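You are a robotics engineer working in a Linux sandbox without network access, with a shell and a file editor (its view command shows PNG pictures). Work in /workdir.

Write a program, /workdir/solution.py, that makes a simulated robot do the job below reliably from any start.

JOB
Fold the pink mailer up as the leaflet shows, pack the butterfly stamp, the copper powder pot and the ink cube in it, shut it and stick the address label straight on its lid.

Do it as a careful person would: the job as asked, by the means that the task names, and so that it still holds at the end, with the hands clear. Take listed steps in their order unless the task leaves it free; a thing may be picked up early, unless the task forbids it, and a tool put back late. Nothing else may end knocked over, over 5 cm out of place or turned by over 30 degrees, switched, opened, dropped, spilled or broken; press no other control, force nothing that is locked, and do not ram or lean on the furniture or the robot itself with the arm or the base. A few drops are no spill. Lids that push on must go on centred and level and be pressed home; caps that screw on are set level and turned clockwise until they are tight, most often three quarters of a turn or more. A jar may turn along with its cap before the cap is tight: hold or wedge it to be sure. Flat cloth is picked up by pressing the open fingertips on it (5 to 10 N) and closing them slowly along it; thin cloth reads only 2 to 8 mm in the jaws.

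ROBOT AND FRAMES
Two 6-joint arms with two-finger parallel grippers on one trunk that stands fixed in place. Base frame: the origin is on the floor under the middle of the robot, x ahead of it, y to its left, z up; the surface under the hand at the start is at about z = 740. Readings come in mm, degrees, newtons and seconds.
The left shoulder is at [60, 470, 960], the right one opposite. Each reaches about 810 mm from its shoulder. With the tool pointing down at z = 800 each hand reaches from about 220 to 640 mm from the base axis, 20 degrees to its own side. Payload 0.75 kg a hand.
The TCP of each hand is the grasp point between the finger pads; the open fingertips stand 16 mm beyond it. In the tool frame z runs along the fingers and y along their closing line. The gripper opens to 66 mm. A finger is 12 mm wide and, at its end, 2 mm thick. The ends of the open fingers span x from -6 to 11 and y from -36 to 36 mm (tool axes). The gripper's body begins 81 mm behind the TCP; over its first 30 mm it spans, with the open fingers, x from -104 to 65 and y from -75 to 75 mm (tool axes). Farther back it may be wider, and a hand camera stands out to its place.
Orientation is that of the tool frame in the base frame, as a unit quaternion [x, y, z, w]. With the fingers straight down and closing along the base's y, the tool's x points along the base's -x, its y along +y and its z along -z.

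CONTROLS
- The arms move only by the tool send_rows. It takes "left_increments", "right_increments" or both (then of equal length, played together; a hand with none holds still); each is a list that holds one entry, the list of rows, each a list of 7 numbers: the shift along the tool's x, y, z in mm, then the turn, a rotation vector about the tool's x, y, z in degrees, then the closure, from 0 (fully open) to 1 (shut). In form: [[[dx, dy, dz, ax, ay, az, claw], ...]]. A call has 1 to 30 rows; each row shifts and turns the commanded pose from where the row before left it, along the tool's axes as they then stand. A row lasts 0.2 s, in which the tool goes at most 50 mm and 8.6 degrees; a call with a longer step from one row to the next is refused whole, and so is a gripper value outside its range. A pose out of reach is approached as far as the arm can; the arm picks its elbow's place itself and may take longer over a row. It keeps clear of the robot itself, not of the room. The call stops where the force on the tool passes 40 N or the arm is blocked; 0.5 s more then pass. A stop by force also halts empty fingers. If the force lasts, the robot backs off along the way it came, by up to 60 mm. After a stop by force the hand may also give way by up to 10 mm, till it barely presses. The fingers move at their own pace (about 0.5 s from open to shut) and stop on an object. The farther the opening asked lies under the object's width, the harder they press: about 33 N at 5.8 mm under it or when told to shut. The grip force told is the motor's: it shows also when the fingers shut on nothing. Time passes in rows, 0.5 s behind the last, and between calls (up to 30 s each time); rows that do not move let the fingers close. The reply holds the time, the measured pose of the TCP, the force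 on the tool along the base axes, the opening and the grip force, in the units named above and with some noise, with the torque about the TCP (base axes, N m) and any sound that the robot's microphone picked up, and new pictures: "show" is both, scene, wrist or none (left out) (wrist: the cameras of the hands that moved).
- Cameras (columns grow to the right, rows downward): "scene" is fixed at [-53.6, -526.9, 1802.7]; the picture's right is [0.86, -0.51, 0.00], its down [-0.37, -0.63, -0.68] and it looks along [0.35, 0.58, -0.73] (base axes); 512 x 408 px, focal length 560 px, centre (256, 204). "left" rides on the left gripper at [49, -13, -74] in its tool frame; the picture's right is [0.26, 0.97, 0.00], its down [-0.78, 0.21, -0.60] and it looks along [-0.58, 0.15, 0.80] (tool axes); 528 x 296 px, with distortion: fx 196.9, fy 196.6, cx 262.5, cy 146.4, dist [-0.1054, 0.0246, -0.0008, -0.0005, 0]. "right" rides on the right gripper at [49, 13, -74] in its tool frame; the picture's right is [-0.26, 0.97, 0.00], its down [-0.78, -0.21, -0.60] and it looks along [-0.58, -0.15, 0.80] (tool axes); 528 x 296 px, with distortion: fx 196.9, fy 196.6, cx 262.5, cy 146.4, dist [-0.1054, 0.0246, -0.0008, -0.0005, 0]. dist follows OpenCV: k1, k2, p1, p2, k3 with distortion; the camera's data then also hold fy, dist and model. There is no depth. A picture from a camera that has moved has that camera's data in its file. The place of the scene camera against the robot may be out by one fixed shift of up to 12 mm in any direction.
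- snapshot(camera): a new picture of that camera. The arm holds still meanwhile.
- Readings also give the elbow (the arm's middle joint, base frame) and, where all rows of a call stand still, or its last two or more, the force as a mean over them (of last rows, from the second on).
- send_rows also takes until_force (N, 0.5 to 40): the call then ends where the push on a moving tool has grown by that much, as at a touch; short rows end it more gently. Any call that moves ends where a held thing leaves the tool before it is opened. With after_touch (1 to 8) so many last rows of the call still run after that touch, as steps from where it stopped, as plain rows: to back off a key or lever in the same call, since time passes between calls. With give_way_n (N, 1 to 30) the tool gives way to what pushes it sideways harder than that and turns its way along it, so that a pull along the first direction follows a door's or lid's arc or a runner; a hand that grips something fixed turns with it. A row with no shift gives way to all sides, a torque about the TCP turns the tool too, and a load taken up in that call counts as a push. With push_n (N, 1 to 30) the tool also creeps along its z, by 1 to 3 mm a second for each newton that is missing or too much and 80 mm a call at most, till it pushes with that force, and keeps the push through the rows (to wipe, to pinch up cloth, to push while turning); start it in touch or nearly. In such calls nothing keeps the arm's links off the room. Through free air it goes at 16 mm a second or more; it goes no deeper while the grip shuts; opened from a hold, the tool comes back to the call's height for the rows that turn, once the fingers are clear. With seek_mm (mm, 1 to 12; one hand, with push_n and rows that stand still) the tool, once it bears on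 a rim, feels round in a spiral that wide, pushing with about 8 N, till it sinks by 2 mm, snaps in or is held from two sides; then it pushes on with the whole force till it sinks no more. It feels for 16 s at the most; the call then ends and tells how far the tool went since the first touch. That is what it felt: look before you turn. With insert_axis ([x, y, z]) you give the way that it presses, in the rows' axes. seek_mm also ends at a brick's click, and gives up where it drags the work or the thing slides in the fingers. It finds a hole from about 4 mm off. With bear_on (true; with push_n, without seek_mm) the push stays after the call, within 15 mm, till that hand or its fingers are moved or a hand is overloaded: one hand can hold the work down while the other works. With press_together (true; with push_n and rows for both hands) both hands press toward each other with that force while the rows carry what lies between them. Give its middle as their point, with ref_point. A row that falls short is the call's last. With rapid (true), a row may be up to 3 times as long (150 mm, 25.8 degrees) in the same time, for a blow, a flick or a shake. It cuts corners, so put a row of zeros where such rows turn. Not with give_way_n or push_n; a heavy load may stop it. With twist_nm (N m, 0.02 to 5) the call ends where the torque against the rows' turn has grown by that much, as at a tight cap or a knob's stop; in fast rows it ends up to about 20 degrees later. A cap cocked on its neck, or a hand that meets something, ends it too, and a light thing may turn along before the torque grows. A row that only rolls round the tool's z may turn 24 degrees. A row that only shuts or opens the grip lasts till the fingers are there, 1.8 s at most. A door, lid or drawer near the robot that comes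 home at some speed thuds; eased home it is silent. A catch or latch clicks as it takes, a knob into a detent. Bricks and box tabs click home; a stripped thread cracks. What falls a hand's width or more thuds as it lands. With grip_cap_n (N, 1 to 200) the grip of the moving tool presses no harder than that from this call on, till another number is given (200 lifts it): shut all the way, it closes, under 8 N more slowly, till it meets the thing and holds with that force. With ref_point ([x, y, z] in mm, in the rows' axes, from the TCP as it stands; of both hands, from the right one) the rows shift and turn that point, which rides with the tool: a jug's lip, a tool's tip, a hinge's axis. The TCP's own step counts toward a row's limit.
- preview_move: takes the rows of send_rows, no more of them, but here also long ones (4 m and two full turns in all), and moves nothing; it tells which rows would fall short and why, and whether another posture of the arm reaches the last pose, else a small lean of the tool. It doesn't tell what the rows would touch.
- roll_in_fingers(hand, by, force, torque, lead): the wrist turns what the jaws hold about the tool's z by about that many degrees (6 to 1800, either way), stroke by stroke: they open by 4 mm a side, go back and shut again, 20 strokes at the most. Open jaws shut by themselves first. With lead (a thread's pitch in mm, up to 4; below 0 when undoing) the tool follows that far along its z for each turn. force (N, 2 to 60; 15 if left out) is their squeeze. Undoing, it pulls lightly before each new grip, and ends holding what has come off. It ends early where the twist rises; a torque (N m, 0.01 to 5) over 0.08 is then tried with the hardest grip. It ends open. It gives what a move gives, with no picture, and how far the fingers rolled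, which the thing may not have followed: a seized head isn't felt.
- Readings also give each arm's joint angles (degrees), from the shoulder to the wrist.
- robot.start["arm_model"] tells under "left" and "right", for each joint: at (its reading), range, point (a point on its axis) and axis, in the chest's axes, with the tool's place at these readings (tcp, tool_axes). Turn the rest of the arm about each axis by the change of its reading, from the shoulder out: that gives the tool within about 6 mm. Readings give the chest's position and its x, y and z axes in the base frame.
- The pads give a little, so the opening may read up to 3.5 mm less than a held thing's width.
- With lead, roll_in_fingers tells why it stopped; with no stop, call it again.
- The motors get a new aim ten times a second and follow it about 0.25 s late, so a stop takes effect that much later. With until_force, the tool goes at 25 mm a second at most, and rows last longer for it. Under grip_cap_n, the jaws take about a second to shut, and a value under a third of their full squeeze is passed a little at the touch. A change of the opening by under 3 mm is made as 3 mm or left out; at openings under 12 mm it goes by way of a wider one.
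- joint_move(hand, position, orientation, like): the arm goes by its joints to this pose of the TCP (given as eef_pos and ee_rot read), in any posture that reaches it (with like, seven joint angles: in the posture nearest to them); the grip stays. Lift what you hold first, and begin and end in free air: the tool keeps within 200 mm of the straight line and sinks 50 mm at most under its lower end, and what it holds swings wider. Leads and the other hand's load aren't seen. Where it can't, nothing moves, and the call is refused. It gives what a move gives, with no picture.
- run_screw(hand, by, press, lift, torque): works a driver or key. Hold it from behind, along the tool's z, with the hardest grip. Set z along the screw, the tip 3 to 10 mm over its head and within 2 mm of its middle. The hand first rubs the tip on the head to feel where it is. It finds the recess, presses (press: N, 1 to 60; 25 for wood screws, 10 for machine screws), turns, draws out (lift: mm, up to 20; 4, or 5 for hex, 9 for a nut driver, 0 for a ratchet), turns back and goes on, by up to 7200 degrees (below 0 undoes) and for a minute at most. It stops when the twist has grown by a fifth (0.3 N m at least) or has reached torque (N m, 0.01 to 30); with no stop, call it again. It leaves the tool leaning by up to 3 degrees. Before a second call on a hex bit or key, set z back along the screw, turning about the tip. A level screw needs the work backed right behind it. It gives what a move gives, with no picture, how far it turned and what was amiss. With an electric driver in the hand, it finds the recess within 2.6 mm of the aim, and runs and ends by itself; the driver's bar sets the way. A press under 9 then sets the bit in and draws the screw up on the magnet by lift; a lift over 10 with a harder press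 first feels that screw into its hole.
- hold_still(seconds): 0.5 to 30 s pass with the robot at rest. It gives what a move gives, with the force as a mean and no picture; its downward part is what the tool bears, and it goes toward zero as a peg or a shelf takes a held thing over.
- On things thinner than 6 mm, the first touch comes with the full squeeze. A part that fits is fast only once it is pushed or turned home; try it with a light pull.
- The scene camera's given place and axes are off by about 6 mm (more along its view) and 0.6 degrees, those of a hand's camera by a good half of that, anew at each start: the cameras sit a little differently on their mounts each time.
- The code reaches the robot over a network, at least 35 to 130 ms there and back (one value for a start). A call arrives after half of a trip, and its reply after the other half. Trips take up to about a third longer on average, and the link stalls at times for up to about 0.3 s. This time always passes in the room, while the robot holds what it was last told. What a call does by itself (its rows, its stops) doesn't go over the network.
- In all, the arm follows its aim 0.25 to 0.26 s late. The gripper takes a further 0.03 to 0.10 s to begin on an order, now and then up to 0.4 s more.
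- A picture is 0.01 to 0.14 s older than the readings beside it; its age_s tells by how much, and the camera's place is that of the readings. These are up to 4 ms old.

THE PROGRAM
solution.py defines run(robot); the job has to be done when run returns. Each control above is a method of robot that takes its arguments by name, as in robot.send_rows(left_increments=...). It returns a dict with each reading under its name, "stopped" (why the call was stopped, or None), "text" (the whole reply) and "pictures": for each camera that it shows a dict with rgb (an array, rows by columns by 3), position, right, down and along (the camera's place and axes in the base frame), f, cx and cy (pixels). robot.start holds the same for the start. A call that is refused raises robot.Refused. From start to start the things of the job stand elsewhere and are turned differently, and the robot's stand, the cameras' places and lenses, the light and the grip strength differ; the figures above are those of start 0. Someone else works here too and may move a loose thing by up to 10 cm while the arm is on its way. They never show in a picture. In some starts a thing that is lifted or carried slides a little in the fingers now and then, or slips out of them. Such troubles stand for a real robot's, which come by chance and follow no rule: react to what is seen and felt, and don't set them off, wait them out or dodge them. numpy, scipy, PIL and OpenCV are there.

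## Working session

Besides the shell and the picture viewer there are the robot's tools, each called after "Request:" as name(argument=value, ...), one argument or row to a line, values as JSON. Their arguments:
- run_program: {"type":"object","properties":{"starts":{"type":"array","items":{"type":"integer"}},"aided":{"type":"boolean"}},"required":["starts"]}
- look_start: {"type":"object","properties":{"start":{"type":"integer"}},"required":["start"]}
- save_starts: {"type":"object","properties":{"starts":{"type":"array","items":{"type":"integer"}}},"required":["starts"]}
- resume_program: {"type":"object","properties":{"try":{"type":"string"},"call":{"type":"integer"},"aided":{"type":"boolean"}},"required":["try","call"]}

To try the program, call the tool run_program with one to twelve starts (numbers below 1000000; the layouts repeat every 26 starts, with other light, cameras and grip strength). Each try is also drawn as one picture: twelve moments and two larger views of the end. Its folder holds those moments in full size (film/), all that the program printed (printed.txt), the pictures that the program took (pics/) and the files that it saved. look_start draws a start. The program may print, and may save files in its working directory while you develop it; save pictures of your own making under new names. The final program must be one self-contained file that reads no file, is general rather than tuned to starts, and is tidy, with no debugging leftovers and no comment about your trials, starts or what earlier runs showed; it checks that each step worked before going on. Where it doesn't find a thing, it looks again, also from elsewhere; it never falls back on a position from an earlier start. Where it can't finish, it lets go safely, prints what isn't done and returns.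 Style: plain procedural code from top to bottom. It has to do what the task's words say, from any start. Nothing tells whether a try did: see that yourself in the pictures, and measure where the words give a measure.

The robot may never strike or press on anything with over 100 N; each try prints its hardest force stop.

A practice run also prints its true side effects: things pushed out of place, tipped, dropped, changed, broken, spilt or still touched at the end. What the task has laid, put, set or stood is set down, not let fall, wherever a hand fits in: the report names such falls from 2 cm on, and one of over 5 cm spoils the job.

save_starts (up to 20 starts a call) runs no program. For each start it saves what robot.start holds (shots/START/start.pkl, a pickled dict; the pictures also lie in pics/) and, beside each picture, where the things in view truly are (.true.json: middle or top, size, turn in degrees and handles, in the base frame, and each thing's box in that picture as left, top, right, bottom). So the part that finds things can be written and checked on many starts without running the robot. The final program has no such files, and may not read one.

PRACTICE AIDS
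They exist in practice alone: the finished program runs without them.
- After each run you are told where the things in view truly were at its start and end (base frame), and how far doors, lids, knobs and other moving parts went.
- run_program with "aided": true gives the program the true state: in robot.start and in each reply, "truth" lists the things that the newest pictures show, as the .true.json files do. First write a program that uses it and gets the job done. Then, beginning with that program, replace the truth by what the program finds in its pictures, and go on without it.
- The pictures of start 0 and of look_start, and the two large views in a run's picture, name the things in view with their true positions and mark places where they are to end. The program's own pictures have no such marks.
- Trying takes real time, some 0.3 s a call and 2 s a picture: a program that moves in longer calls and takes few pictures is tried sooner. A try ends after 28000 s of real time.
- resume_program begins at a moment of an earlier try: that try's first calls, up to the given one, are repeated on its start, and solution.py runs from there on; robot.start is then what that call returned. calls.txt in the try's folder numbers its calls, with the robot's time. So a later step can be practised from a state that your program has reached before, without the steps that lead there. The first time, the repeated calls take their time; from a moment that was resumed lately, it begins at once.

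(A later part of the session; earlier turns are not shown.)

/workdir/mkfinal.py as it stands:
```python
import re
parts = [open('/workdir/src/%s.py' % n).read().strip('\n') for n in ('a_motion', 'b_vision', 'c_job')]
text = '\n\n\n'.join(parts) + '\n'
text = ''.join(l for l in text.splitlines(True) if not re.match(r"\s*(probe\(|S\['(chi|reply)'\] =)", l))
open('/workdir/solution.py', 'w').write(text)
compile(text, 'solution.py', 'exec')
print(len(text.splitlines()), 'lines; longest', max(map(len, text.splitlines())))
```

```bash
cd /workdir && python3 mkfinal.py; r=$(ls runs | tail -1); echo $r; sed -n '/== 10/,$p' runs/$r/notes.txt | cut -c1-170
```

```text
2136 lines; longest 120
101_start1040
 238 == 10 fold the right front ear
 247 [389. 132. -88.] F=88 B=35 Lfe=-36 Lbe=90 Rfe=-36 Rbe=92 | moved [-1. -3. -0.] err [0.  0.  0.1] B~35 F~86 Rfe~-29  | fold_front_ear:1685
 249 [389. 132. -88.] F=84 B=35 Lfe=-36 Lbe=90 Rfe=-36 Rbe=92 | moved [-0.  0. -0.] err [0.  0.  0.1] B~35 F~86  | fold_front_ear:1687
 260 [388. 132. -88.] F=82 Rfe=88 B=35 Lfe=-36 Lbe=90 Rbe=92 | moved [-1.  1.  0.] err [-0.   1.   0.2] B~35 F~87  | fold_front_ear:1694
 260 == 11 fold the left front ear
 270 [385. 117. -87.] F=82 Rfe=88 B=35 Rbe=92 Lfe=-36 Lbe=90 | moved [-0.  2.  1.] err [ 1.  -0.   0.1] B~35 F~81  | fold_front_ear:1685
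 272 [384. 116. -87.] F=82 Rfe=88 B=35 Rbe=92 Lfe=-36 Lbe=90 | moved [-0. -1.  0.] err [ 0.  -0.   0.2] B~35 F~81  | fold_front_ear:1687
 282 [382. 116. -88.] F=75 Rfe=88 Lfe=90 B=35 Rbe=92 Lbe=90 | moved [-2. -0. -1.] err [-1.   0.  -0.4] B~35 F~78  | fold_front_ear:1694
 282 == 12 set the mailer square
 286 [384. 117. -87.] Lfe=90 Rfe=88 Lbe=90 F=75 B=35 | moved [2. 1. 0.] err [ 0.  0. -0.] B~35 F~75  | square_up:1703
 303 [401. 136. -91.] Lfe=90 Rfe=88 Lbe=90 F=90 B=35 | moved [ 1. -4. -1.] err [ 0.   0.  -0.1] B~35 F~88  | square_up:1710
```

```bash
cd /workdir && ls && cmp solution.py tmp/solution_099.py && wc solution.py && cat mk.sh && cat tmp/resync.py && ls runs | tail -12
```

```text
__pycache__
b.sh
dev
m.png
mk.sh
mkfinal.py
pics
runs
shots
solution.py
src
start0
tmp
 2136 13852 95766 solution.py
#!/bin/bash
# mk.sh [upto] [checkpoint] : dev build
cd /workdir; cat src/a_motion.py src/b_vision.py src/c_job.py src/dev.py > solution.py
[ -n "$1" ] && echo "UPTO = $1" >> solution.py
if [ -n "$2" ]; then echo "CK = '$(base64 -w0 $2)'" >> solution.py; python3 -c "import pickle,sys; d=pickle.load(open('$2','rb')); print('resume at call', d['n'])"; fi
python3 -m py_compile solution.py

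_run = run
def run(robot):
    """Resume an unaided try with the knowledge of an aided one."""
    global CK
    import base64
    d = pickle.loads(base64.b64decode(CK))
    S.clear(); S.update(d['S']); S['robot'] = Counter(robot, N0)
    take(S['robot'].hold_still(seconds=0.5))
    for h in HANDS:
        a = S[h]
        a.update(aim=a['q'].copy(), cmd=fk(a, a['q'] + a['bias'])[:2], way=np.zeros(6), opening=min(66, a['width']), holds=None)
    PATCH()
    CK = base64.b64encode(pickle.dumps(dict(d, n=N0 + 1, S={a: v for a, v in S.items() if a not in ('robot', 'reply')})))
    _run(robot)
100_start1032
100_start1033
100_start1034
100_start1035
100_start1036
100_start1037
100_start1038
100_start1039
100_start1040
100_start1041
100_start1042
101_start1040
```

```bash
cd /workdir && cat src/a_motion.py
```

```text
"""Fold the pink mailer, pack the stamp, the pot and the ink cube, shut the lid and stick the label on.

The hands' cameras find the flat blank, and its outline serves to calibrate both arms. A model of the mailer's panels
is then fitted to new pictures after each fold. One hand holds the card while the other folds it, each crease well
past square, since the card springs back. The list in steps() is the plan; each step checks its result and is
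repeated if need be.

Lengths are in mm, forces in N, and angles in degrees except those of the joints. The mailer's own frame has its
origin in the middle of the base, u across the width to the right and v toward the lid.
"""
import re

import cv2
import numpy as np
from scipy.optimize import least_squares, minimize
from scipy.spatial import cKDTree
from scipy.spatial.transform import Rotation

HANDS = ('left', 'right')
SIDE = {'left': -1, 'right': 1}
JOINTS = [0, 1, 3, 4, 5, 6]  # the joints that move, of the seven readings
STIFFNESS = np.array([137, 210, 315, 51, 106, 20]) * 1000.0  # N mm per radian
TABLE = 740.0
CARD = 2.8  # the card's thickness
CARD_HUE = np.array([1.35, 1.0, 1.04])  # its red, green and blue without a camera's colour cast
TIP = np.array([4.0, 0.0, 16.0])  # between the fingertips, in the tool's frame
UP = np.array([0.0, 0.0, 1.0])
LID = 54.5  # v of the upright lid
FEEDER = 75.0  # height of the label in its feeder
LABEL_U = 22.0  # u of the label's middle on the lid
TRUST = 12.0  # weight of what is expected of the mailer against what the pictures show
STAMP, POT, CUBE, LABEL, TRAY = 'butterfly stamp', 'copper powder pot', 'ink cube', 'address label', 'tray'
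# size, usual place in the tray (u, v) and the fingertips' height over the thing's foot
ITEMS = {STAMP: dict(size=np.array([50.0, 40, 24]), goal=(28, 2), grip=8),
         POT: dict(size=np.array([44.0, 44, 36]), goal=(-34, 26), grip=11),
         CUBE: dict(size=np.array([36.0, 36, 21]), goal=(-30, -20), grip=8)}
# each thing as boxes (middle, half size) about the middle of its top; the tray's are about the middle of its base
SHAPES = {name: [(-item['size'] * UP / 2, item['size'] / 2)] for name, item in ITEMS.items()}
SHAPES[LABEL] = [((0, 40, -36), (63, 58, 40)), ((0, -29, -2), (36, 17, 3))]
SHAPES[TRAY] = [((0, 0, 28), (90, 53, 28)), ((0, 52, 105), (122, 2, 46)), ((0, 52, 178), (73, 2, 27))]
# the stages of the work, each with its own best place for the mailer
STAGES = ('left back ear', 'right back ear', 'back', 'front', 'right front ear', 'left front ear', 'right side',
          'left side', 'tray')
S = {}  # all that is known of the robot, the mailer and the other things


class Failed(Exception):
    """A move or a step did not work."""


# ---------------------------------------------------------------- geometry and kinematics

def rotv(v):
    """The matrix of a rotation vector in radians."""
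    a = float(np.sqrt(v[0] * v[0] + v[1] * v[1] + v[2] * v[2]))
    if a < 1e-12:
        return np.eye(3)
    x, y, z = v[0] / a, v[1] / a, v[2] / a
    c, s = np.cos(a), np.sin(a)
    k = 1 - c
    return np.array([[c + x * x * k, x * y * k - z * s, x * z * k + y * s],
                     [x * y * k + z * s, c + y * y * k, y * z * k - x * s],
                     [x * z * k - y * s, y * z * k + x * s, c + z * z * k]])


def logr(R):
    """The rotation vector of a matrix."""
    return Rotation.from_matrix(R).as_rotvec()


def Rz(angle):
    return rotv([0, 0, np.radians(angle)])


def sin(angle):
    return np.sin(np.radians(angle))


def cos(angle):
    return np.cos(np.radians(angle))


def wrap(angle):
    return (angle + 180) % 360 - 180


def heading(azimuth):
    return np.array([cos(azimuth), sin(azimuth), 0])


def square(M):
    """The rotation nearest to a matrix."""
    U, _, V = np.linalg.svd(np.asarray(M, float))
    return U @ V


def other(h):
    return HANDS[1 - HANDS.index(h)]


def fk(arm, q):
    """Place and axes of the tool, and a point and the direction of each joint's axis."""
    R, t, points, axes = np.eye(3), np.zeros(3), [], []
    for i in range(6):
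        p, a = R @ arm['point'][i] + t, R @ arm['axis'][i]
        points.append(p)
        axes.append(a)
        Q = rotv(a * (q[i] - arm['at'][i]))
        R, t = Q @ R, Q @ (t - p) + p
    return R @ arm['tcp'] + t, R @ arm['axes'], np.array(points), np.array(axes)


def ik(arm, p, R, q):
    """Joint angles near q for a pose, and by how much they miss it."""
    q = np.array(q, float)
    for _ in range(60):
        p0, R0, points, axes = fk(arm, q)
        e = np.r_[p - p0, 200 * logr(R @ R0.T)]
        if np.linalg.norm(e) < 0.03:
            break
        J = np.vstack([np.cross(axes, p0 - points).T, 200 * axes.T])
        d = np.linalg.solve(J.T @ J + 10 * np.eye(6), J.T @ e)
        q = np.clip(q + d * min(1, 0.3 / np.abs(d).max()), arm['range'][:, 0], arm['range'][:, 1])
    return q, np.linalg.norm(e)


def tips_at(arm, p, q):
    """The joint angles q with the first three changed so that the fingertips are at p."""
    q = q.copy()
    for _ in range(5):
        tcp, R, points, axes = fk(arm, q)
        J = np.cross(axes[:3], tcp + R @ TIP - points[:3]).T
        q[:3] += np.linalg.solve(J.T @ J + 100 * np.eye(3), J.T @ (p - tcp - R @ TIP))
    return q


def stretched(h, p, R):
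    """Hand axes leaned by up to a few degrees more where the arm would otherwise be too short."""
    d = p - 216 * R[:, 2] - S[h]['point'][1]
    axis = np.cross(R[:, 2], d / np.linalg.norm(d))
    return rotv(axis * np.clip(np.linalg.norm(d) - 590, 0, 20) / 216 / max(axis @ axis, 0.3)) @ R


def posture(h, p, R):
    """Joint angles that put the fingertips at p, with the elbow up and the wrist bent down."""
    arm, R = S[h], stretched(h, p, R)
    d = p - 216 * R[:, 2] - arm['point'][1]
    seed = np.array([SIDE[h] * np.arctan2(d[1], d[0]), 0.4, 1.6, 0, 1.0, 0])
    _, R0, _, axes = fk(arm, seed)
    seed[5] = logr(R0.T @ R)[2] * (axes[5] @ R0[:, 2])
    q, miss = ik(dict(arm, range=arm['range'] * [[1], [1], [1], [1], [1], [3]]), p - R @ TIP, R, seed)
    q[5] = np.radians(wrap(np.degrees(q[5])))
    if miss > 1 or q[2] < np.radians(20) or abs(q[5]) > np.radians(171):
        raise Failed('the %s hand cannot reach %s' % (h, np.round(p)))
    return q


def hand_axes(azimuth, tilt, roll=0.0):
    """Tool leaning by `tilt` from plumb with its tip toward `azimuth`; roll 0 has the camera below the fingers."""
    return Rz(azimuth) @ rotv([0, -np.radians(tilt), 0]) @ np.diag([-1.0, 1, -1]) @ Rz(roll)


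def hand_balls(h, width):
    """The hand as balls (x, y, z, radius) in the tool's frame."""
    finger = ((4, 2, 11, 5), (3, 7, -10, 10), (2, 11, -38, 16), (0, 10, -65, 20))
    return np.array([(x, k * (width / 2 + y), z, r) for k in (-1, 1) for x, y, z, r in finger]
                    + [(0, -54, -102, 23), (0, 54, -102, 23), (0, -25, -104, 28), (0, 25, -104, 28),
                       (-78, 0, -112, 30), (-45, 0, -135, 25), (50, 13 * SIDE[h], -80, 16),
                       (30, 13 * SIDE[h], -100, 14), (0, 0, -140, 38), (0, 0, -190, 36)], float)


# ---------------------------------------------------------------- moving the soft arms

def take(reply):
    """Note what a reply tells."""
    S['reply'] = reply
    S['clicked'] = S['clicked'] or 'click' in reply['text']
    for h in HANDS:
        arm = S[h]
        arm['read'] = np.array(reply[h + '_eef_pos']), Rotation.from_quat(reply[h + '_ee_rot']).as_matrix()
        arm['q'] = ik(arm, *arm['read'], np.radians(np.array(reply[h + '_joint angles'])[JOINTS]))[0]
        arm['width'] = reply[h + '_gripper_width']
    return reply


def setup(robot):
    """Begin with the arms' models and readings, and nothing known of the things."""
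    S.clear()
    S.update(robot=robot,
             place=np.array([370.0, 0, -90]),  # the mailer's x, y and yaw; until it is found, where the cameras look
             fold=dict.fromkeys(PANELS, 0.0),  # the angle of each panel's crease
             creases=[], latched=[],  # the creases that are being worked on, and those that can no longer move
             heel=0, clicked=False,  # how far the mailer is tipped sideways, and whether a tab has clicked home
             seen={},  # the middle of the top and the yaw of each thing outside the tray
             carrying=None, packed=[], goals={name: item['goal'] for name, item in ITEMS.items()})
    chest = np.array([0, 0, 960.0])
    for h in HANDS:
        model = robot.start['arm_model'][h]
        axis = np.array(model['axis'])[JOINTS]
        S[h] = dict(at=np.radians(np.array(model['at'])[JOINTS]), range=np.radians(np.array(model['range'])[JOINTS]),
                    point=np.array(model['point'])[JOINTS] + chest, axis=axis / np.linalg.norm(axis, axis=1)[:, None],
                    tcp=np.array(model['tcp']) + chest, axes=square(np.array(model['tool_axes']).T),
                    zero=np.zeros(6), mount=np.zeros(6), gain=np.ones(3), bias=np.zeros(6), way=np.zeros(6),
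                    press=0.0, holds=None)
    take(robot.start)
    for h in HANDS:
        S[h].update(cmd=S[h]['read'], aim=S[h]['q'].copy(), opening=min(66.0, S[h]['width']))


def where(h, point=TIP):
    """Where a point of the hand is, and the hand's axes."""
    p, R = fk(S[h], S[h]['q'] + S[h]['zero'])[:2]
    return p + R @ point, R


def aimed(h):
    """Where the fingertips were sent to, and the hand's axes."""
    p, R = fk(S[h], S[h]['aim'] + S[h]['zero'])[:2]
    return p + R @ TIP, R


def fingertip(R, width, finger):
    """The inner edge of the lower (1) or upper (-1) fingertip in the tool's frame."""
    return TIP - [0, finger * np.sign(R[2, 1]) * width / 2, 0]


def key(p, R, width=None, press=0.0, finger=0):
    """A pose with the opening and the downward force wanted there; p places the middle of the tips or one of them."""
    if finger:
        p = p - R @ (fingertip(R, width, finger) - TIP)
    return np.asarray(p, float), R, width, float(press)


def between(h, keys, step, turn):
    """One key for each row on the way from the hand's aim through the given keys."""
    way, marks = [aimed(h) + (S[h]['opening'], S[h]['press'])], [0.0]
    for p, R, width, press in keys:
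        p0, R0, width0, press0 = way[-1]
        way.append((p, R, width0 if width is None else width, press))
        marks.append(marks[-1] + max(np.linalg.norm(p - p0) / step, np.degrees(np.linalg.norm(logr(R0.T @ R))) / turn,
                                     abs(press - press0) / 2.5, 1e-6))
    times = list(np.linspace(0, marks[-1], int(np.ceil(marks[-1])) + 1)[1:])
    if len(times) > 2 and step > 8:
        times[-1:] = marks[-1] - np.array([0.45, 0.15, 0.04, 0])
    rows = []
    for t in times:
        i = int(np.clip(np.searchsorted(marks, t), 1, len(marks) - 1))
        a, b, f = way[i - 1], way[i], (t - marks[i - 1]) / (marks[i] - marks[i - 1])
        rows.append((a[0] + f * (b[0] - a[0]), a[1] @ rotv(f * logr(a[1].T @ b[1])),
                     a[2] + f * (b[2] - a[2]), a[3] + f * (b[3] - a[3])))
    return rows


def solve(h, keys):
    """Joint readings, opening and press for each of a run of close keys."""
    arm, path = S[h], []
    q = arm['aim'] + arm['zero']
    for p, R, width, press in keys:
        before, R = q[3], stretched(h, p, R)
        q, miss = ik(arm, p - R @ TIP, R, q)
        spin = q[3] - before - np.clip(q[3] - before, -0.15, 0.15)
        if abs(q[4]) < 0.2:  # the wrist is nearly straight: lean a little rather than spin the forearm
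            q, miss = tips_at(arm, p, q + [0, 0, 0, -spin, q[4] * (np.cos(spin) - 1), spin]), 0
        if miss > 1 or q[2] < np.radians(20):
            raise Failed('the %s hand cannot reach %s' % (h, np.round(p)))
        path.append((q - arm['zero'], width, press))
    return path


def wind_up(arm, q, press):
    """How far the joints must be led beyond q for the fingertips to press down with that force."""
    p, R, points, axes = fk(arm, q)
    return np.cross(axes, p + R @ TIP - points) @ (-press * UP) / STIFFNESS


def give(h, force):
    """How far the fingertips must be led beyond a place to push there with that force."""
    p, R, points, axes = fk(S[h], S[h]['aim'])
    J = np.cross(axes, p + R @ TIP - points)
    return J.T @ (J @ force / STIFFNESS)


def friction(arm, q):
    """How far each joint trails its command."""
    p, _, points, _ = fk(arm, q)
    reach = np.linalg.norm((points[4] - points[1])[:2]) + 0.3 * np.linalg.norm((p - points[1])[:2])
    return np.radians([0.19, 0.0015 * reach - 0.02, 0.43, 0.14, 0.24, 0.21])


def commands(h, path):
    """Commanded poses and closures along a path, with the joints' friction and the wanted press fed forward."""
    arm = S[h]
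    goals, last = [], arm['aim'] + wind_up(arm, arm['aim'], arm['press'])
    for aim, width, press in path:
        q = aim + wind_up(arm, aim, press)
        arm['way'] = np.clip(arm['way'] + np.degrees(q - last) / 0.05, -1, 1)
        lead = arm['bias'] + arm['way'] * friction(arm, aim)
        claw = float(np.clip(1 - width / 66, 0, 1))
        if not goals:
            goals.append(fk(arm, last + lead)[:2] + (claw,))
        goals.append(fk(arm, q + lead)[:2] + (claw,))
        arm.update(aim=aim.copy(), opening=width, press=press)
        last = q
    return goals


def rows_to(h, p, R, claw):
    """Rows that take the commanded pose to a goal."""
    p0, R0 = S[h]['cmd']
    turn = logr(R0.T @ R)
    n = int(max(1, np.ceil(np.linalg.norm(p - p0) / 49), np.ceil(np.degrees(np.linalg.norm(turn)) / 8.5)))
    S[h]['cmd'] = (p, R)
    return [np.r_[(R0 @ rotv(turn * i / n)).T @ (p - p0) / n, np.degrees(turn) / n, claw].tolist() for i in range(n)]


def learn(arm, share):
    """Take a share of what the joints fall short of their aim as their bias."""
    error = np.clip(arm['bias'] + share * (arm['aim'] - arm['q']), -0.04, 0.04) - arm['bias']
    arm.update(bias=arm['bias'] + error, aim=arm['aim'] - error)


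def send(rows, **options):
    """Send rows for one or both hands and tell why they were stopped, if they were."""
    stopped = take(S['robot'].send_rows(**{h + '_increments': [r] for h, r in rows.items()}, **options))['stopped']
    if stopped:
        for h in HANDS:
            S[h]['cmd'] = S[h]['read']
    return stopped


def play(paths, free=False, **options):
    """Send equally long paths of one or both hands. A move through free air teaches the joints' bias."""
    before = {h: S[h]['q'].copy() for h in paths}
    goals = {h: commands(h, path) for h, path in paths.items()}
    k, n, stops = 0, max(len(g) for g in goals.values()), 0
    while k < n:
        rows, index = {h: [] for h in paths}, []
        while k < n and len(index) < 25:
            group = {h: rows_to(h, *goals[h][k]) for h in paths}
            m = max(len(g) for g in group.values())
            for h, g in group.items():
                rows[h] += g + [[0.0] * 6 + g[-1][6:]] * (m - len(g))
            index += [k] * m
            k += 1
        stopped = send(rows, **options)
        if stopped:
            row, slipped = re.search(r'row (\d+)', stopped), 'left the tool' in stopped
            stops += 1 if slipped else 3  # card that slides off the fingers does no harm
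            if not row or stops > 8 or (S['carrying'] if slipped else any(h + ' hand' in stopped for h in paths)):
                for h in paths:
                    S[h].update(aim=S[h]['q'].copy(), way=np.zeros(6), press=0.0)
                raise Failed(stopped)
            for h in set(HANDS) - set(paths):  # the hand that holds the mailer bears down anew
                if S[h]['press']:
                    glide(h, [key(*aimed(h), None, max(4, S[h]['press'] - 3))])
            k = index[int(row.group(1)) - 1]
    for h in paths:
        arm = S[h]
        if abs(arm['q'][3] - arm['aim'][3]) > 0.3:
            arm['aim'] = ik(arm, *fk(arm, arm['aim'])[:2], arm['q'])[0]
        if free:
            learn(arm, 0.8 * (np.abs(arm['way']) > 0.99) * ((arm['q'] - before[h]) * arm['way'] > np.radians(0.1)))


def glide(h, keys, step=5.0, turn=5.0, free=False):
    """Move on straight lines through keys, by at most `step` mm and `turn` degrees a row."""
    play({h: solve(h, between(h, keys, step, turn))}, free)


def route(h, q0, goal):
    """Joint angles on the way from q0 to a key, the tips on the straight line, the wrist turning by its joints."""
    arm, (p, R) = S[h], goal[:2]
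    q1, (tcp, R0) = posture(h, p, R), fk(arm, q0)[:2]
    p0, way = tcp + R0 @ TIP, []
    n = int(np.ceil(max(np.linalg.norm(p - p0) / 35, np.degrees(np.abs(q1 - q0).max()) / 7, 1)))
    for t in np.r_[np.arange(1, n), n - 0.45, n - 0.15, n - 0.04, n] / n:
        q = q0 + t * (q1 - q0)
        line = tips_at(arm, p0 + t * (p - p0), q)
        way.append(line if np.abs(line - q).max() < 0.6 and line[2] > np.radians(20) else q)
    return way


def astray(h, p, limit):
    """Tell whether a hand has come to rest far from a point; its next move then starts from where it is."""
    if np.linalg.norm(where(h)[0] - p) > limit:
        take(S['robot'].hold_still(seconds=0.5))
    if np.linalg.norm(where(h)[0] - p) <= limit:
        return False
    S[h].update(aim=S[h]['q'].copy(), cmd=S[h]['read'])
    return True


def travel(h, goal):
    """Go through free air to a key; the arm may fall short where its wrist straightens, and is then sent again."""
    arm, bias = S[h], S[h]['bias']
    width = arm['opening'] if goal[2] is None else goal[2]
    for _ in range(3):
        play({h: [(q - arm['zero'], width, 0.0) for q in route(h, arm['aim'] + arm['zero'], goal)]}, True)
        if not astray(h, goal[0], 30):
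            return
        arm['bias'] = bias
    raise Failed('the %s hand has not got to %s' % (h, np.round(goal[0])))


def settle(h, goal):
    """Glide through free air to a key and make up for what the joints fall short, unless something holds them up."""
    arm, bias = S[h], S[h]['bias']
    glide(h, [goal], 15, 7, True)
    for _ in range(2):
        miss = np.linalg.norm(where(h)[0] - goal[0])
        if miss < 1.5:
            return
        learn(arm, 0.5)
        glide(h, [goal], 4, 2, True)
        if np.linalg.norm(where(h)[0] - goal[0]) > max(0.75 * miss, 6):
            arm.update(aim=arm['aim'] + arm['bias'] - bias, bias=bias)
            glide(h, [goal], 4, 2)
            break
    if astray(h, goal[0], 22):
        raise Failed('the %s hand has not got to %s' % (h, np.round(goal[0])))


def over(goal, height):
    """The key straight above another, at least at that height over the table."""
    return (np.r_[goal[0][:2], max(TABLE + height, goal[0][2])],) + goal[1:3] + (0.0,)


def in_reach(h, goal):
    """A key drawn toward the shoulder, should it lie beyond the arm's reach."""
    d = goal[0] - 216 * goal[1][:, 2] - S[h]['point'][1]
    return (goal[0] - d * max(0, 1 - 588 / np.linalg.norm(d)),) + goal[1:]


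def rise(h, height=110.0):
    """Stop pressing and lift a hand to a height over the table."""
    here = key(*aimed(h))
    if S[h]['press'] or here[0][2] < TABLE + height - 5:
        glide(h, [here, in_reach(h, over(here, height))], 15, free=True)


def descend(h, goal, height=110.0):
    """Travel at a height to the place above a key and come down on it."""
    rise(h, height)
    travel(h, in_reach(h, over(goal, height)))
    settle(h, goal)


def grip(h, width, **options):
    """Open or shut the fingers where they are."""
    play({h: [(S[h]['aim'], width, S[h]['press'])]}, **options)


def let_go(h, width=26, back=60):
    """Open the fingers and draw them back along their length."""
    p, R = aimed(h)
    glide(h, [key(p, R)])
    grip(h, width, grip_cap_n=200)
    S[h]['holds'] = None
    glide(h, [key(p - back * R[:, 2], R)], 15)
```

```bash
cd /workdir && sed -n 1,420p src/c_job.py
```

```text
# ---------------------------------------------------------------- poses about the mailer

def at(u, v, z=0.0):
    """A point given in the mailer's frame, with z counted from the table."""
    return np.r_[S['place'][:2], TABLE] + Rz(S['place'][2]) @ [u, v, z]


def local(p):
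    """A point's (u, v, z) in the mailer's frame."""
    return (p - at(0, 0)) @ Rz(S['place'][2])


def lean(azimuth, tilt, roll=0.0):
    """Hand axes with the azimuth counted from the mailer's u."""
    return hand_axes(S['place'][2] + azimuth, tilt, roll)


def pitched(R, angle):
    """Hand axes turned about the mailer's u, the tips toward the lid."""
    return rotv(np.radians(angle) * heading(S['place'][2])) @ R


def sideways(h, tilt=30, pitch=0, roll=None):
    """Hand axes that lean in from the hand's own side, by default with the camera toward the robot."""
    return pitched(lean(90 + 90 * SIDE[h], tilt, 90 * SIDE[h] if roll is None else roll), pitch)


def facing(h, tilt=0):
    """Hand axes for work on a side, pitched so that the gripper's motor stays off the upright lid."""
    return sideways(h, tilt, np.interp(tilt, (15, 30), (30, 14)))


def side_arc(h, crease, v, angle, radius, ahead=0.0):
    """Point on the arc of a flap that folds in from the hand's side."""
    return at(SIDE[h] * (crease + radius * cos(angle) - ahead), v, radius * sin(angle))


def front_arc(u, angle, radius, ahead=0.0):
    """Point on the arc of the front wall."""
    return at(u, -51.5 - radius * cos(angle) + ahead, radius * sin(angle))


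def ear_key(wall, style, width=None, press=0):
    """The left hand's grip on the standing back ear when the back wall is at that angle with the table."""
    up, out, offset, roll = {'low ear': (25, 18, 22, 0), 'high ear': (30, 15, 50, 180)}[style]
    p = at(-84.8, 51.5 + up * cos(wall) - out * sin(wall), 1.4 + up * sin(wall) + out * cos(wall))
    return key(p, lean(90, wall - offset, roll), width, press)


def under_key(v, z, tilt, width=66):
    """The right hand's lower finger under the front wall."""
    return key(at(22, v, z), lean(105, tilt, -90), width, finger=1)


def sweep_key(h, angle, z=16):
    """Shut fingertips on the circle of a front ear."""
    R = sideways(h, np.interp(angle, (20, 80), (8, 24)), np.interp(angle, (20, 90, 150), (22, 0, -12)))
    return key(at(SIDE[h] * (84.8 + 33 * cos(angle)), -51.5 + 33 * sin(angle), z), R, 0)


def front_key(angle, width=None, press=0):
    """The left hand's grip on the front wall."""
    return key(front_arc(-28, angle, 30), sideways('left', 25, 90 - angle, 0), width, press)


def side_key(h, u, z, tilt, width, finger=-1):
    """The leading (-1) or the trailing (1) finger of the hand that rolls a side wall over."""
    return key(at(SIDE[h] * u, np.interp(z, (12, 28), (-6, -14)), z), facing(h, tilt + 0.3), width, finger=finger)


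def wall_key(h, width=None, press=0):
    """A grip from above on the rolled side wall of the hand's own side."""
    return key(at(SIDE[h] * 85, -14, 26), facing(h), width, press)


def wing_key(h, angle, radius=30):
    """Fingers that carry a wing of the upright lid round while the rear one stays behind the lid."""
    u, v = 76.8 + radius * cos(angle) + 5 * sin(angle), LID - radius * sin(angle)
    width = max(0, LID + 4 - v)
    return key(at(SIDE[h] * u, v + width / 2, 106), sideways(h, 50 if h == 'left' else 35, roll=180), width)


def tuck_key(angle, radius=36):
    """Shut fingertips on the back of the tuck flap of the upright lid."""
    p = at(0, LID - radius * sin(angle) + 3 * cos(angle), 154.6 + radius * cos(angle) + 4 * sin(angle))
    return key(p, sideways('right', 35, roll=180), 0)


def on_lid(lid, radius):
    """(v, z) of a point on the outside of the lid."""
    return np.array([52.4 - radius * sin(lid) + 1.4 * cos(lid), 54.5 + radius * cos(lid) + 1.4 * sin(lid)])


def on_tuck(lid, tuck, depth):
    """(v, z) of a point on the outside of the tuck flap."""
    a = lid + tuck
    return np.array([52.4 - 100.1 * sin(lid) - depth * sin(a) + 1.4 * cos(a),
                     54.5 + 100.1 * cos(lid) + depth * cos(a) + 1.4 * sin(a)])


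def lid_key(lid):
    """The right hand's shut fingertips on the outside of the lid."""
    R = sideways('right', np.interp(lid, (0, 60), (35, 15)), np.interp(lid, (0, 70), (0, 28)), 0)
    return key(at(0, *on_lid(lid, 86)), R, 0)


def vee_key(front, back, lead=(0, 0), press=0):
    """The right hand's two fingertips at two points (v, z) in the mailer's middle plane."""
    d = back - front
    v, z = (front + back) / 2 + lead
    R = sideways('right', 15, np.degrees(np.arctan2(d[1], d[0])), 0)
    return key(at(0, v, z + 1.5), R, np.linalg.norm(d), press)


def item_key(name, foot, azimuth, width=None):
    """A grip on a thing whose foot is at that point, pitched so that the hand will fit between front wall and lid."""
    size, height = ITEMS[name]['size'], ITEMS[name]['grip']
    pitch = np.interp(S['goals'][name][1], (-22, 2, 22), (10, 16, 30))
    ahead = (size[2] - height) / 2 * sin(pitch) / cos(pitch)
    return key(foot + ahead * heading(azimuth) + height * UP, hand_axes(azimuth, pitch, 180), width)


def packed_key(name, width=None):
    """The grip on a thing that stands at its place in the tray."""
    return item_key(name, at(*S['goals'][name], CARD), S['place'][2] + 90, width)


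def lay_key(angle, radius, width=0, back=0):
    """The right hand with the label's near end, its far end on the lid."""
    p = at(LABEL_U, 46.5 - radius * cos(angle) - back, 55.5 + radius * sin(angle))
    return key(p, lean(90, np.interp(angle, (5, 52), (58, 45)), -90), width, finger=1 if width else 0)


def drag_keys(middle, swing, reach, z=CARD, press=0):
    """Both hands' tips on the flat blank, on either side of a point."""
    keys = {}
    for h, s in SIDE.items():
        p = np.r_[middle, TABLE + z] + reach * heading(swing - 90 * s)
        tilt = np.interp(np.linalg.norm((p - S[h]['point'][1])[:2]), (420, 700), (10, 36))
        keys[h] = key(p, hand_axes(65 * s, tilt, 90 * s), 0, press)
    return keys


# ---------------------------------------------------------------- room to work

def needs(stage):
    """The most demanding keys of a stage, each with its hand, and the angles at which the card then stands."""
    h = 'right' if stage.startswith('right') else 'left'
    o, s = other(h), SIDE[h]
    if stage in ('left back ear', 'right back ear'):
        return [(o, key(at(-s * 34, 42), sideways(o, 20), 0)),
                (h, key(at(s * 142, 74), sideways(h, 8), 66, finger=1)),
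                (h, key(at(s * 51, 74), sideways(h, 25), 30, finger=1))], {}
    if stage == 'back':
        return [(h, ear_key(0, 'low ear', 33)), (o, key(at(55, -22), facing(o, 16), 0))], {}
    if stage == 'front':
        return [(h, ear_key(82, 'low ear', 0)), (h, ear_key(18, 'low ear', 33)), (o, under_key(-106, 10, 26)),
                (o, under_key(-78, 8, 34)), (o, key(at(28, -108, 20), sideways(o), 0)),
                (h, key(at(-10, 33), sideways(h, 30, 9), 0))], {'back': 30}
    if stage in ('left front ear', 'right front ear'):
        return [(h, key(at(s * 108, -100, 16), sweep_key(h, 0)[1], 0)), (h, sweep_key(h, 90)), (h, sweep_key(h, 162)),
                (o, key(at(0, 0), sideways(o, 28), 0))], {'back': 35}
    if stage in ('left side', 'right side'):
        lift = ((208, 14, 30), (155, 68, 30), (133, 79, 25), (110, 82, 20), (91, 80, 15))
        work = [(h, side_key(h, u, z, tilt, 66, 1)) for u, z, tilt in lift]
        work += [(h, side_key(h, 160, 60, 15, 14)), (h, side_key(h, 52, 27, 7, 39)), (h, wall_key(h, 0))]
        if h == 'left':
            return [(o, wall_key(o, 0))] + work, {'back': 90, 'right outer': 90}
        return [(o, ear_key(a, 'high ear', 33)) for a in (35, 95)] + [(o, front_key(90, 36))] + work, {'back': 35}
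    keys = [(h, packed_key(name, 50)) for name in ITEMS] + [(h, wing_key(h, -40, 38)), (o, wing_key(o, -40, 38))]
    keys += [(h, key(at(-86, 5, 56), sideways(h, 35), 0)), (o, tuck_key(-35, 42)), (o, lid_key(-19)), (o, lid_key(80)),
             (o, lay_key(52, 74)), (o, lay_key(4, 72, 16, 24))]
    return keys, {'back': 90, 'left outer': 90, 'right outer': 90}


def gap(P, names):
    """How far points stay from the things of those names."""
    least = np.full(P.shape[:-1], 99.0)
    for name in names:
        top, yaw = (at(0, 0), S['place'][2]) if name == TRAY else S['seen'][name]
        for middle, half in SHAPES[name]:
            Q = np.abs((P - top) @ Rz(yaw) - middle) - half
            least = np.minimum(least, np.linalg.norm(np.maximum(Q, 0), axis=-1) + np.minimum(Q.max(-1), 0))
    return least


def balls_at(h, goal):
    """The centres and radii of the balls that stand for a hand at a key."""
    p, R, width, _ = goal
    balls = hand_balls(h, width)
    return p + (balls[:, :3] - TIP) @ R.T, balls[:, 3]


def hand_room(h, goal, names, shifts=np.zeros((1, 3))):
    """For each shift of a key, the least of the spare reach, the wrist's bend and the gaps to stand and things."""
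    P, r = balls_at(h, goal)
    P = P + shifts[:, None]
    x, y, z = (goal[0] - 216 * goal[1][:, 2] + shifts - S[h]['point'][1]).T
    level = np.hypot(x, y)
    span = np.hypot(level, z)
    slope = np.arctan2(z, level) - np.arccos(np.minimum((span ** 2 - 3450) / (600 * span), 1))
    forearm = np.c_[x / level * np.cos(slope), y / level * np.cos(slope), np.sin(slope)]
    bend = np.degrees(np.arccos(np.minimum(forearm @ goal[1][:, 2], 1)))
    stand = np.hypot(np.maximum(P[..., 0] - 180, 0), np.maximum(P[..., 2] - 833, 0)) - 5
    return np.min([585 - span, bend - 2, (np.minimum(stand, gap(P, names)) - r).min(1)], axis=0)


def best_shift(keys, card, names, middle):
    """The shift that brings a point of the mailer to where keys and card have most room, and that room."""
    XY = np.mgrid[280:445:5.0, -100:205:5.0].reshape(2, -1).T
    shifts = np.vstack([np.zeros(3), np.c_[XY - middle[:2], np.zeros(len(XY))]])
    room = np.min([hand_room(h, k, names, shifts) for h, k in keys]
                  + [gap(card + f * shifts[:, None], names).min(1) + 8 * (f < 1) for f in (0.5, 1)], axis=0)
    high = np.vstack([balls_at(h, k)[0] + np.outer(balls_at(h, k)[1], [1, 0, 0]) for h, k in keys] + [card])
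    leaflet = S['far'] + 10 - (high[:, 0] - 0.6 * (high[:, 2] - TABLE)).max() - shifts[:, 0]
    support = middle[0] + shifts[:, 0] - min(S['near'] + 100, 365) + 10
    room = np.min([room, leaflet, support], axis=0)
    i = np.argmax(np.minimum(room, 14) - 0.025 * np.linalg.norm(shifts, axis=1) - 2 * shifts.any(1))
    return shifts[i], room[i]


def best_place(stage, names=None):
    """The shift of the mailer that suits a stage, and the room that it leaves."""
    keys, fold = needs(stage)
    return best_shift(keys, card_points(fold, S['place']), S['seen'] if names is None else names, at(0, 0))


def in_place(stage, angle, distance):
    """Whether the mailer lies square and at the place for a stage, within an angle and a distance."""
    return abs(wrap(S['place'][2] + 90)) < angle and np.linalg.norm(best_place(stage)[0]) < distance


def make_room(h, stage):
    """Drag the mailer with the hand that holds it to the place for a stage; by a wall it is also turned square."""
    turn = wrap(-90 - S['place'][2]) if S[h]['holds'] == 'wall' else 0
    S['place'][2] += turn
    shift = best_place(stage)[0]
    if shift.any() or abs(turn) > 1:
        p, R = aimed(h)
        goal = at(0, 0) + Rz(turn) @ (p - at(0, 0)) + shift
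        lag = give(h, 3 * (goal - p) / np.linalg.norm(goal - p))
        glide(h, [key(q, Rz(turn) @ R, None, S[h]['press']) for q in (goal + lag, goal)], 4, 2)
        S['place'][:2] += shift[:2]


# ---------------------------------------------------------------- looking and holding

def park(h):
    """Take a hand far out to its own side."""
    rise(h, 200)
    travel(h, key([300, -SIDE[h] * 400, 950], hand_axes(SIDE[h] * 20, 0), 66))


def release(h):
    """Let go of the card; a back wall that is held up by its ear is eased back first."""
    if S[h]['holds'] in ('low ear', 'high ear') and S['fold']['back'] > 50 and not S['latched']:
        turn_ear(42, 4)
    if S[h]['holds']:
        let_go(h, back=110 if S[h]['holds'] == 'lid' else 60)


def aside(h, height=200):
    """Take a hand to its place beside the mailer, from where its camera sees it."""
    release(h)
    p, R = aimed(h)
    goal = in_reach(h, key(at(0, 0, height) - [80, SIDE[h] * 150, 0], hand_axes(SIDE[h] * 60, 15), 66))
    if np.linalg.norm(p - goal[0]) + 100 * np.linalg.norm(R - goal[1]) > 40:
        rise(h, 90)
        travel(h, goal)


def look():
    """Measure the mailer anew, the free hands standing aside; again from elsewhere if it is not where it was."""
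    hands = [h for h in HANDS if not S[h]['press']]
    for height in (200, 280, 200, 245):
        before = at(0, 0)
        for h in hands:
            aside(h, height)
        if locate(hands) and np.linalg.norm(at(0, 0) - before) < 40:
            return
    raise Failed('the mailer is not to be seen')


def inspect(name, h, top):
    """Look for a thing from close above a point."""
    rise(h, top[2] - TABLE + 125)
    travel(h, in_reach(h, key(top + [-20, 0, 125], hand_axes(0, 0), 66)))
    return spot(name, h, top)


def search(*names):
    """Look for things from high over the table, strip by strip, and make sure of each from close by."""
    h, missing = 'right' if LABEL in names else 'left', list(names)
    park(other(h))
    for y in -SIDE[h] * np.array([300, 130, 470, -30]):
        pics = []
        for x, tilt in ((300, 0), (330, 20), (440, 20)):
            rise(h, 230)
            travel(h, in_reach(h, key([x, y, TABLE + 250], hand_axes(0, tilt), 66)))
            pics.append(view(h))
        for name in list(missing):
            middle = np.array([450, y, TABLE + (FEEDER if name == LABEL else ITEMS[name]['size'][2])])
            found = sorted((match(pic, name, middle, 270) for pic in pics), key=lambda option: -option[0])
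            if any(score > SURE[name] - 0.12 and inspect(name, h, top) for score, top, _ in found):
                missing.remove(name)
        if not missing:
            break
    park(h)
    return not missing


def pin(h, u, v, R, stage=None, force=18):
    """Hold the base down with the shut fingertips, in place of the other hand, and drag it to the place for a stage."""
    if S[other(h)]['press']:
        aside(other(h))
    release(h)
    for drag in (9, 13, 15):
        height = 12 + 1.5 * (60 - v) * sin(S['fold']['base'])
        options = [pitched(R, -a) for a in range(0, 31, 5)]
        first = max(options, key=lambda Q: min(hand_room(h, key(at(u, v), Q, 0), [])[0], 1))
        descend(h, key(at(u, v, height), first, 0), height + 2 if S[h]['press'] else 110)
        glide(h, [key(at(u, v, CARD), first), key(at(u, v, CARD), first, 0, drag)], 3)
        S['fold']['base'] = 0
        if stage:
            make_room(h, stage)
        glide(h, [key(aimed(h)[0], R, 0, drag), key(aimed(h)[0], R, 0, force)], 3, 3)
        if not stage:
            return
        look()
        if np.linalg.norm((aimed(h)[0] - at(u, v))[:2]) < 14:
            return
    raise Failed('the mailer does not follow the fingers')


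def pinch(h, part, goal, press, height=110, start=42 * UP):
    """Take a part of the card between the fingers and bear down on it."""
    descend(h, key(goal[0] + start, *goal[1:3]), height)
    settle(h, goal)
    grip(h, 0)
    S[h]['holds'] = part
    if S[h]['width'] < 0.8:
        raise Failed('the %s is not between the %s fingers' % (part, h))
    glide(h, [key(*goal[:2], 0, press)], 3)


def take_ear(style, press):
    """Take the left back ear, and note the hinge about which it will swing."""
    wall = S['fold']['back'] - S['fold']['base']
    goal = ear_key(wall, style, 33)
    S['ear'] = dict(wall=wall, slip=0, hinge=at(0, 51.5, 1.4), axis=heading(S['place'][2]), key=goal)
    pinch('left', style, goal, press)


def turn_ear(wall, press, pull=0.0):
    """Swing the back wall to an angle with the table by the ear that the left hand holds, pulling toward the front."""
    h, ear = 'left', S['ear']
    (p, R), hinge = ear['key'][:2], ear['hinge']
    now = ear['wall'] + np.degrees(logr(aimed(h)[1] @ R.T) @ ear['axis'])
    lead = give(h, pull * heading(S['place'][2] - 90))
    turns = [rotv(np.radians(a - ear['wall']) * ear['axis']) for a in np.linspace(now, wall, 6)[1:]]
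    glide(h, [key(hinge + Q @ (p - hinge) + lead, Q @ R, 0, press) for Q in turns], 4, 4)
    S['fold'].update(back=wall, base=0)


def back_off(h):
    """Put back what a hand carries, open it, draw it out along its fingers and lift it."""
    for _ in range(3):
        try:
            if h == 'left' and S['carrying'] and S[h]['width'] > 28:
                name, goal = S['carrying']
                rise(h, 95)
                cross(name, over(goal, 50))
                set_down(goal)
            elif S[h]['holds']:
                release(h)
            elif aimed(h)[0][2] < TABLE + 180:
                let_go(h, min(66, S[h]['width'] + 24), 40)
            return rise(h, 130)
        except (Failed, S['robot'].Refused) as trouble:
            print('The %s hand did not get clear: %s' % (h, trouble))


def recover():
    """After a trouble: the hand that holds the mailer bears down anew, the other gets clear, and both look."""
    for h in sorted(HANDS, key=lambda h: not S[h]['press']):
        if S[h]['press'] and not S[other(h)]['press']:
            heel(h, 0)
        else:
            back_off(h)
    S.update(carrying=None, heel=0)
    if 'far' in S:
        look()


def attempt(what, act, *args, tries=3):
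    """Repeat a step until it reports that it has worked."""
    for _ in range(tries):
        try:
            if act(*args):
                return
        except Failed as trouble:
            print('Trouble while trying to %s: %s' % (what, trouble))
            recover()
    raise Failed('could not ' + what)


# ---------------------------------------------------------------- getting ready

def survey():
    """Find the blank, and calibrate both arms on pictures of it from many sides."""
    for h in HANDS:
        park(h)
    for height in (250, 300, 200):
        for h in HANDS:
            aside(h, height)
        if find_blank():
            break
    else:
        return False
    for h in HANDS:
```

```bash
cd /workdir && ls runs/100_start1040 runs/100_start1040/film && cat runs/100_start1040/printed.txt && sed -n 235,300p runs/100_start1040/calls.txt | cut -c1-220
```

```text
runs/100_start1040:
calls.txt
film
film.png
pics
printed.txt
solution.py

runs/100_start1040/film:
00_0s.png
01_29s.png
02_69s.png
03_95s.png
04_123s.png
05_158s.png
06_227s.png
07_288s.png
08_360s.png
09_449s.png
10_618s.png
11_704s.png
Trouble while trying to fold the left front ear: the mailer does not follow the fingers
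Trouble while trying to fold the left front ear: the mailer does not follow the fingers
Trouble while trying to fold the left front ear: the mailer does not follow the fingers
Stopped: could not fold the left front ear. Not done: fold the left front ear; set the mailer square; crease the right side; roll the right side over; latch the right side; crease the left side; roll the left side over; latch the left side; pack the butterfly stamp; pack the copper powder pot; pack the ink cube; fold the right wing; fold the tuck flap; fold the left wing; shut the lid; take the label; stick the label on.
235 519.9 s send_rows
236 521.5 s send_rows
237 521.6 s snapshot
238 523.6 s send_rows
239 523.7 s snapshot
240 527.9 s send_rows
241 529.9 s send_rows
242 530.9 s send_rows
243 533.1 s send_rows
244 538.7 s send_rows
245 540.1 s send_rows
246 543.1 s send_rows
247 544.1 s send_rows
248 547.4 s send_rows
249 547.5 s snapshot
250 552.2 s send_rows
251 556.2 s send_rows
252 559.2 s send_rows
253 562.1 s send_rows
254 563.1 s send_rows
255 564.1 s send_rows
256 566.3 s send_rows
257 570.1 s send_rows
258 571.7 s send_rows
259 571.8 s snapshot
260 575.6 s send_rows
261 577.2 s send_rows
262 578.2 s send_rows
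263 579.2 s send_rows
264 580.2 s send_rows
265 582.8 s send_rows
266 585.9 s send_rows
267 587.3 s send_rows
268 587.4 s snapshot
269 591.5 s send_rows
270 593.1 s send_rows
271 594.1 s send_rows
272 595.1 s send_rows
273 596.1 s send_rows
274 598.9 s send_rows
275 602.4 s send_rows
276 603.6 s send_rows
277 603.7 s snapshot
278 605.7 s send_rows
279 605.8 s snapshot
280 609.5 s send_rows
281 611.1 s send_rows
282 612.1 s send_rows
283 614.1 s send_rows
284 617.6 s send_rows
285 619.2 s send_rows
286 619.4 s snapshot
287 623.3 s send_rows
288 624.9 s send_rows
289 625.9 s send_rows
290 628.3 s send_rows
291 631.8 s send_rows
292 633.2 s send_rows
293 633.3 s snapshot
294 637.1 s send_rows
295 638.7 s send_rows
296 639.7 s send_rows
297 640.7 s send_rows
298 642.0 s send_rows
299 644.8 s send_rows
300 648.3 s send_rows
```

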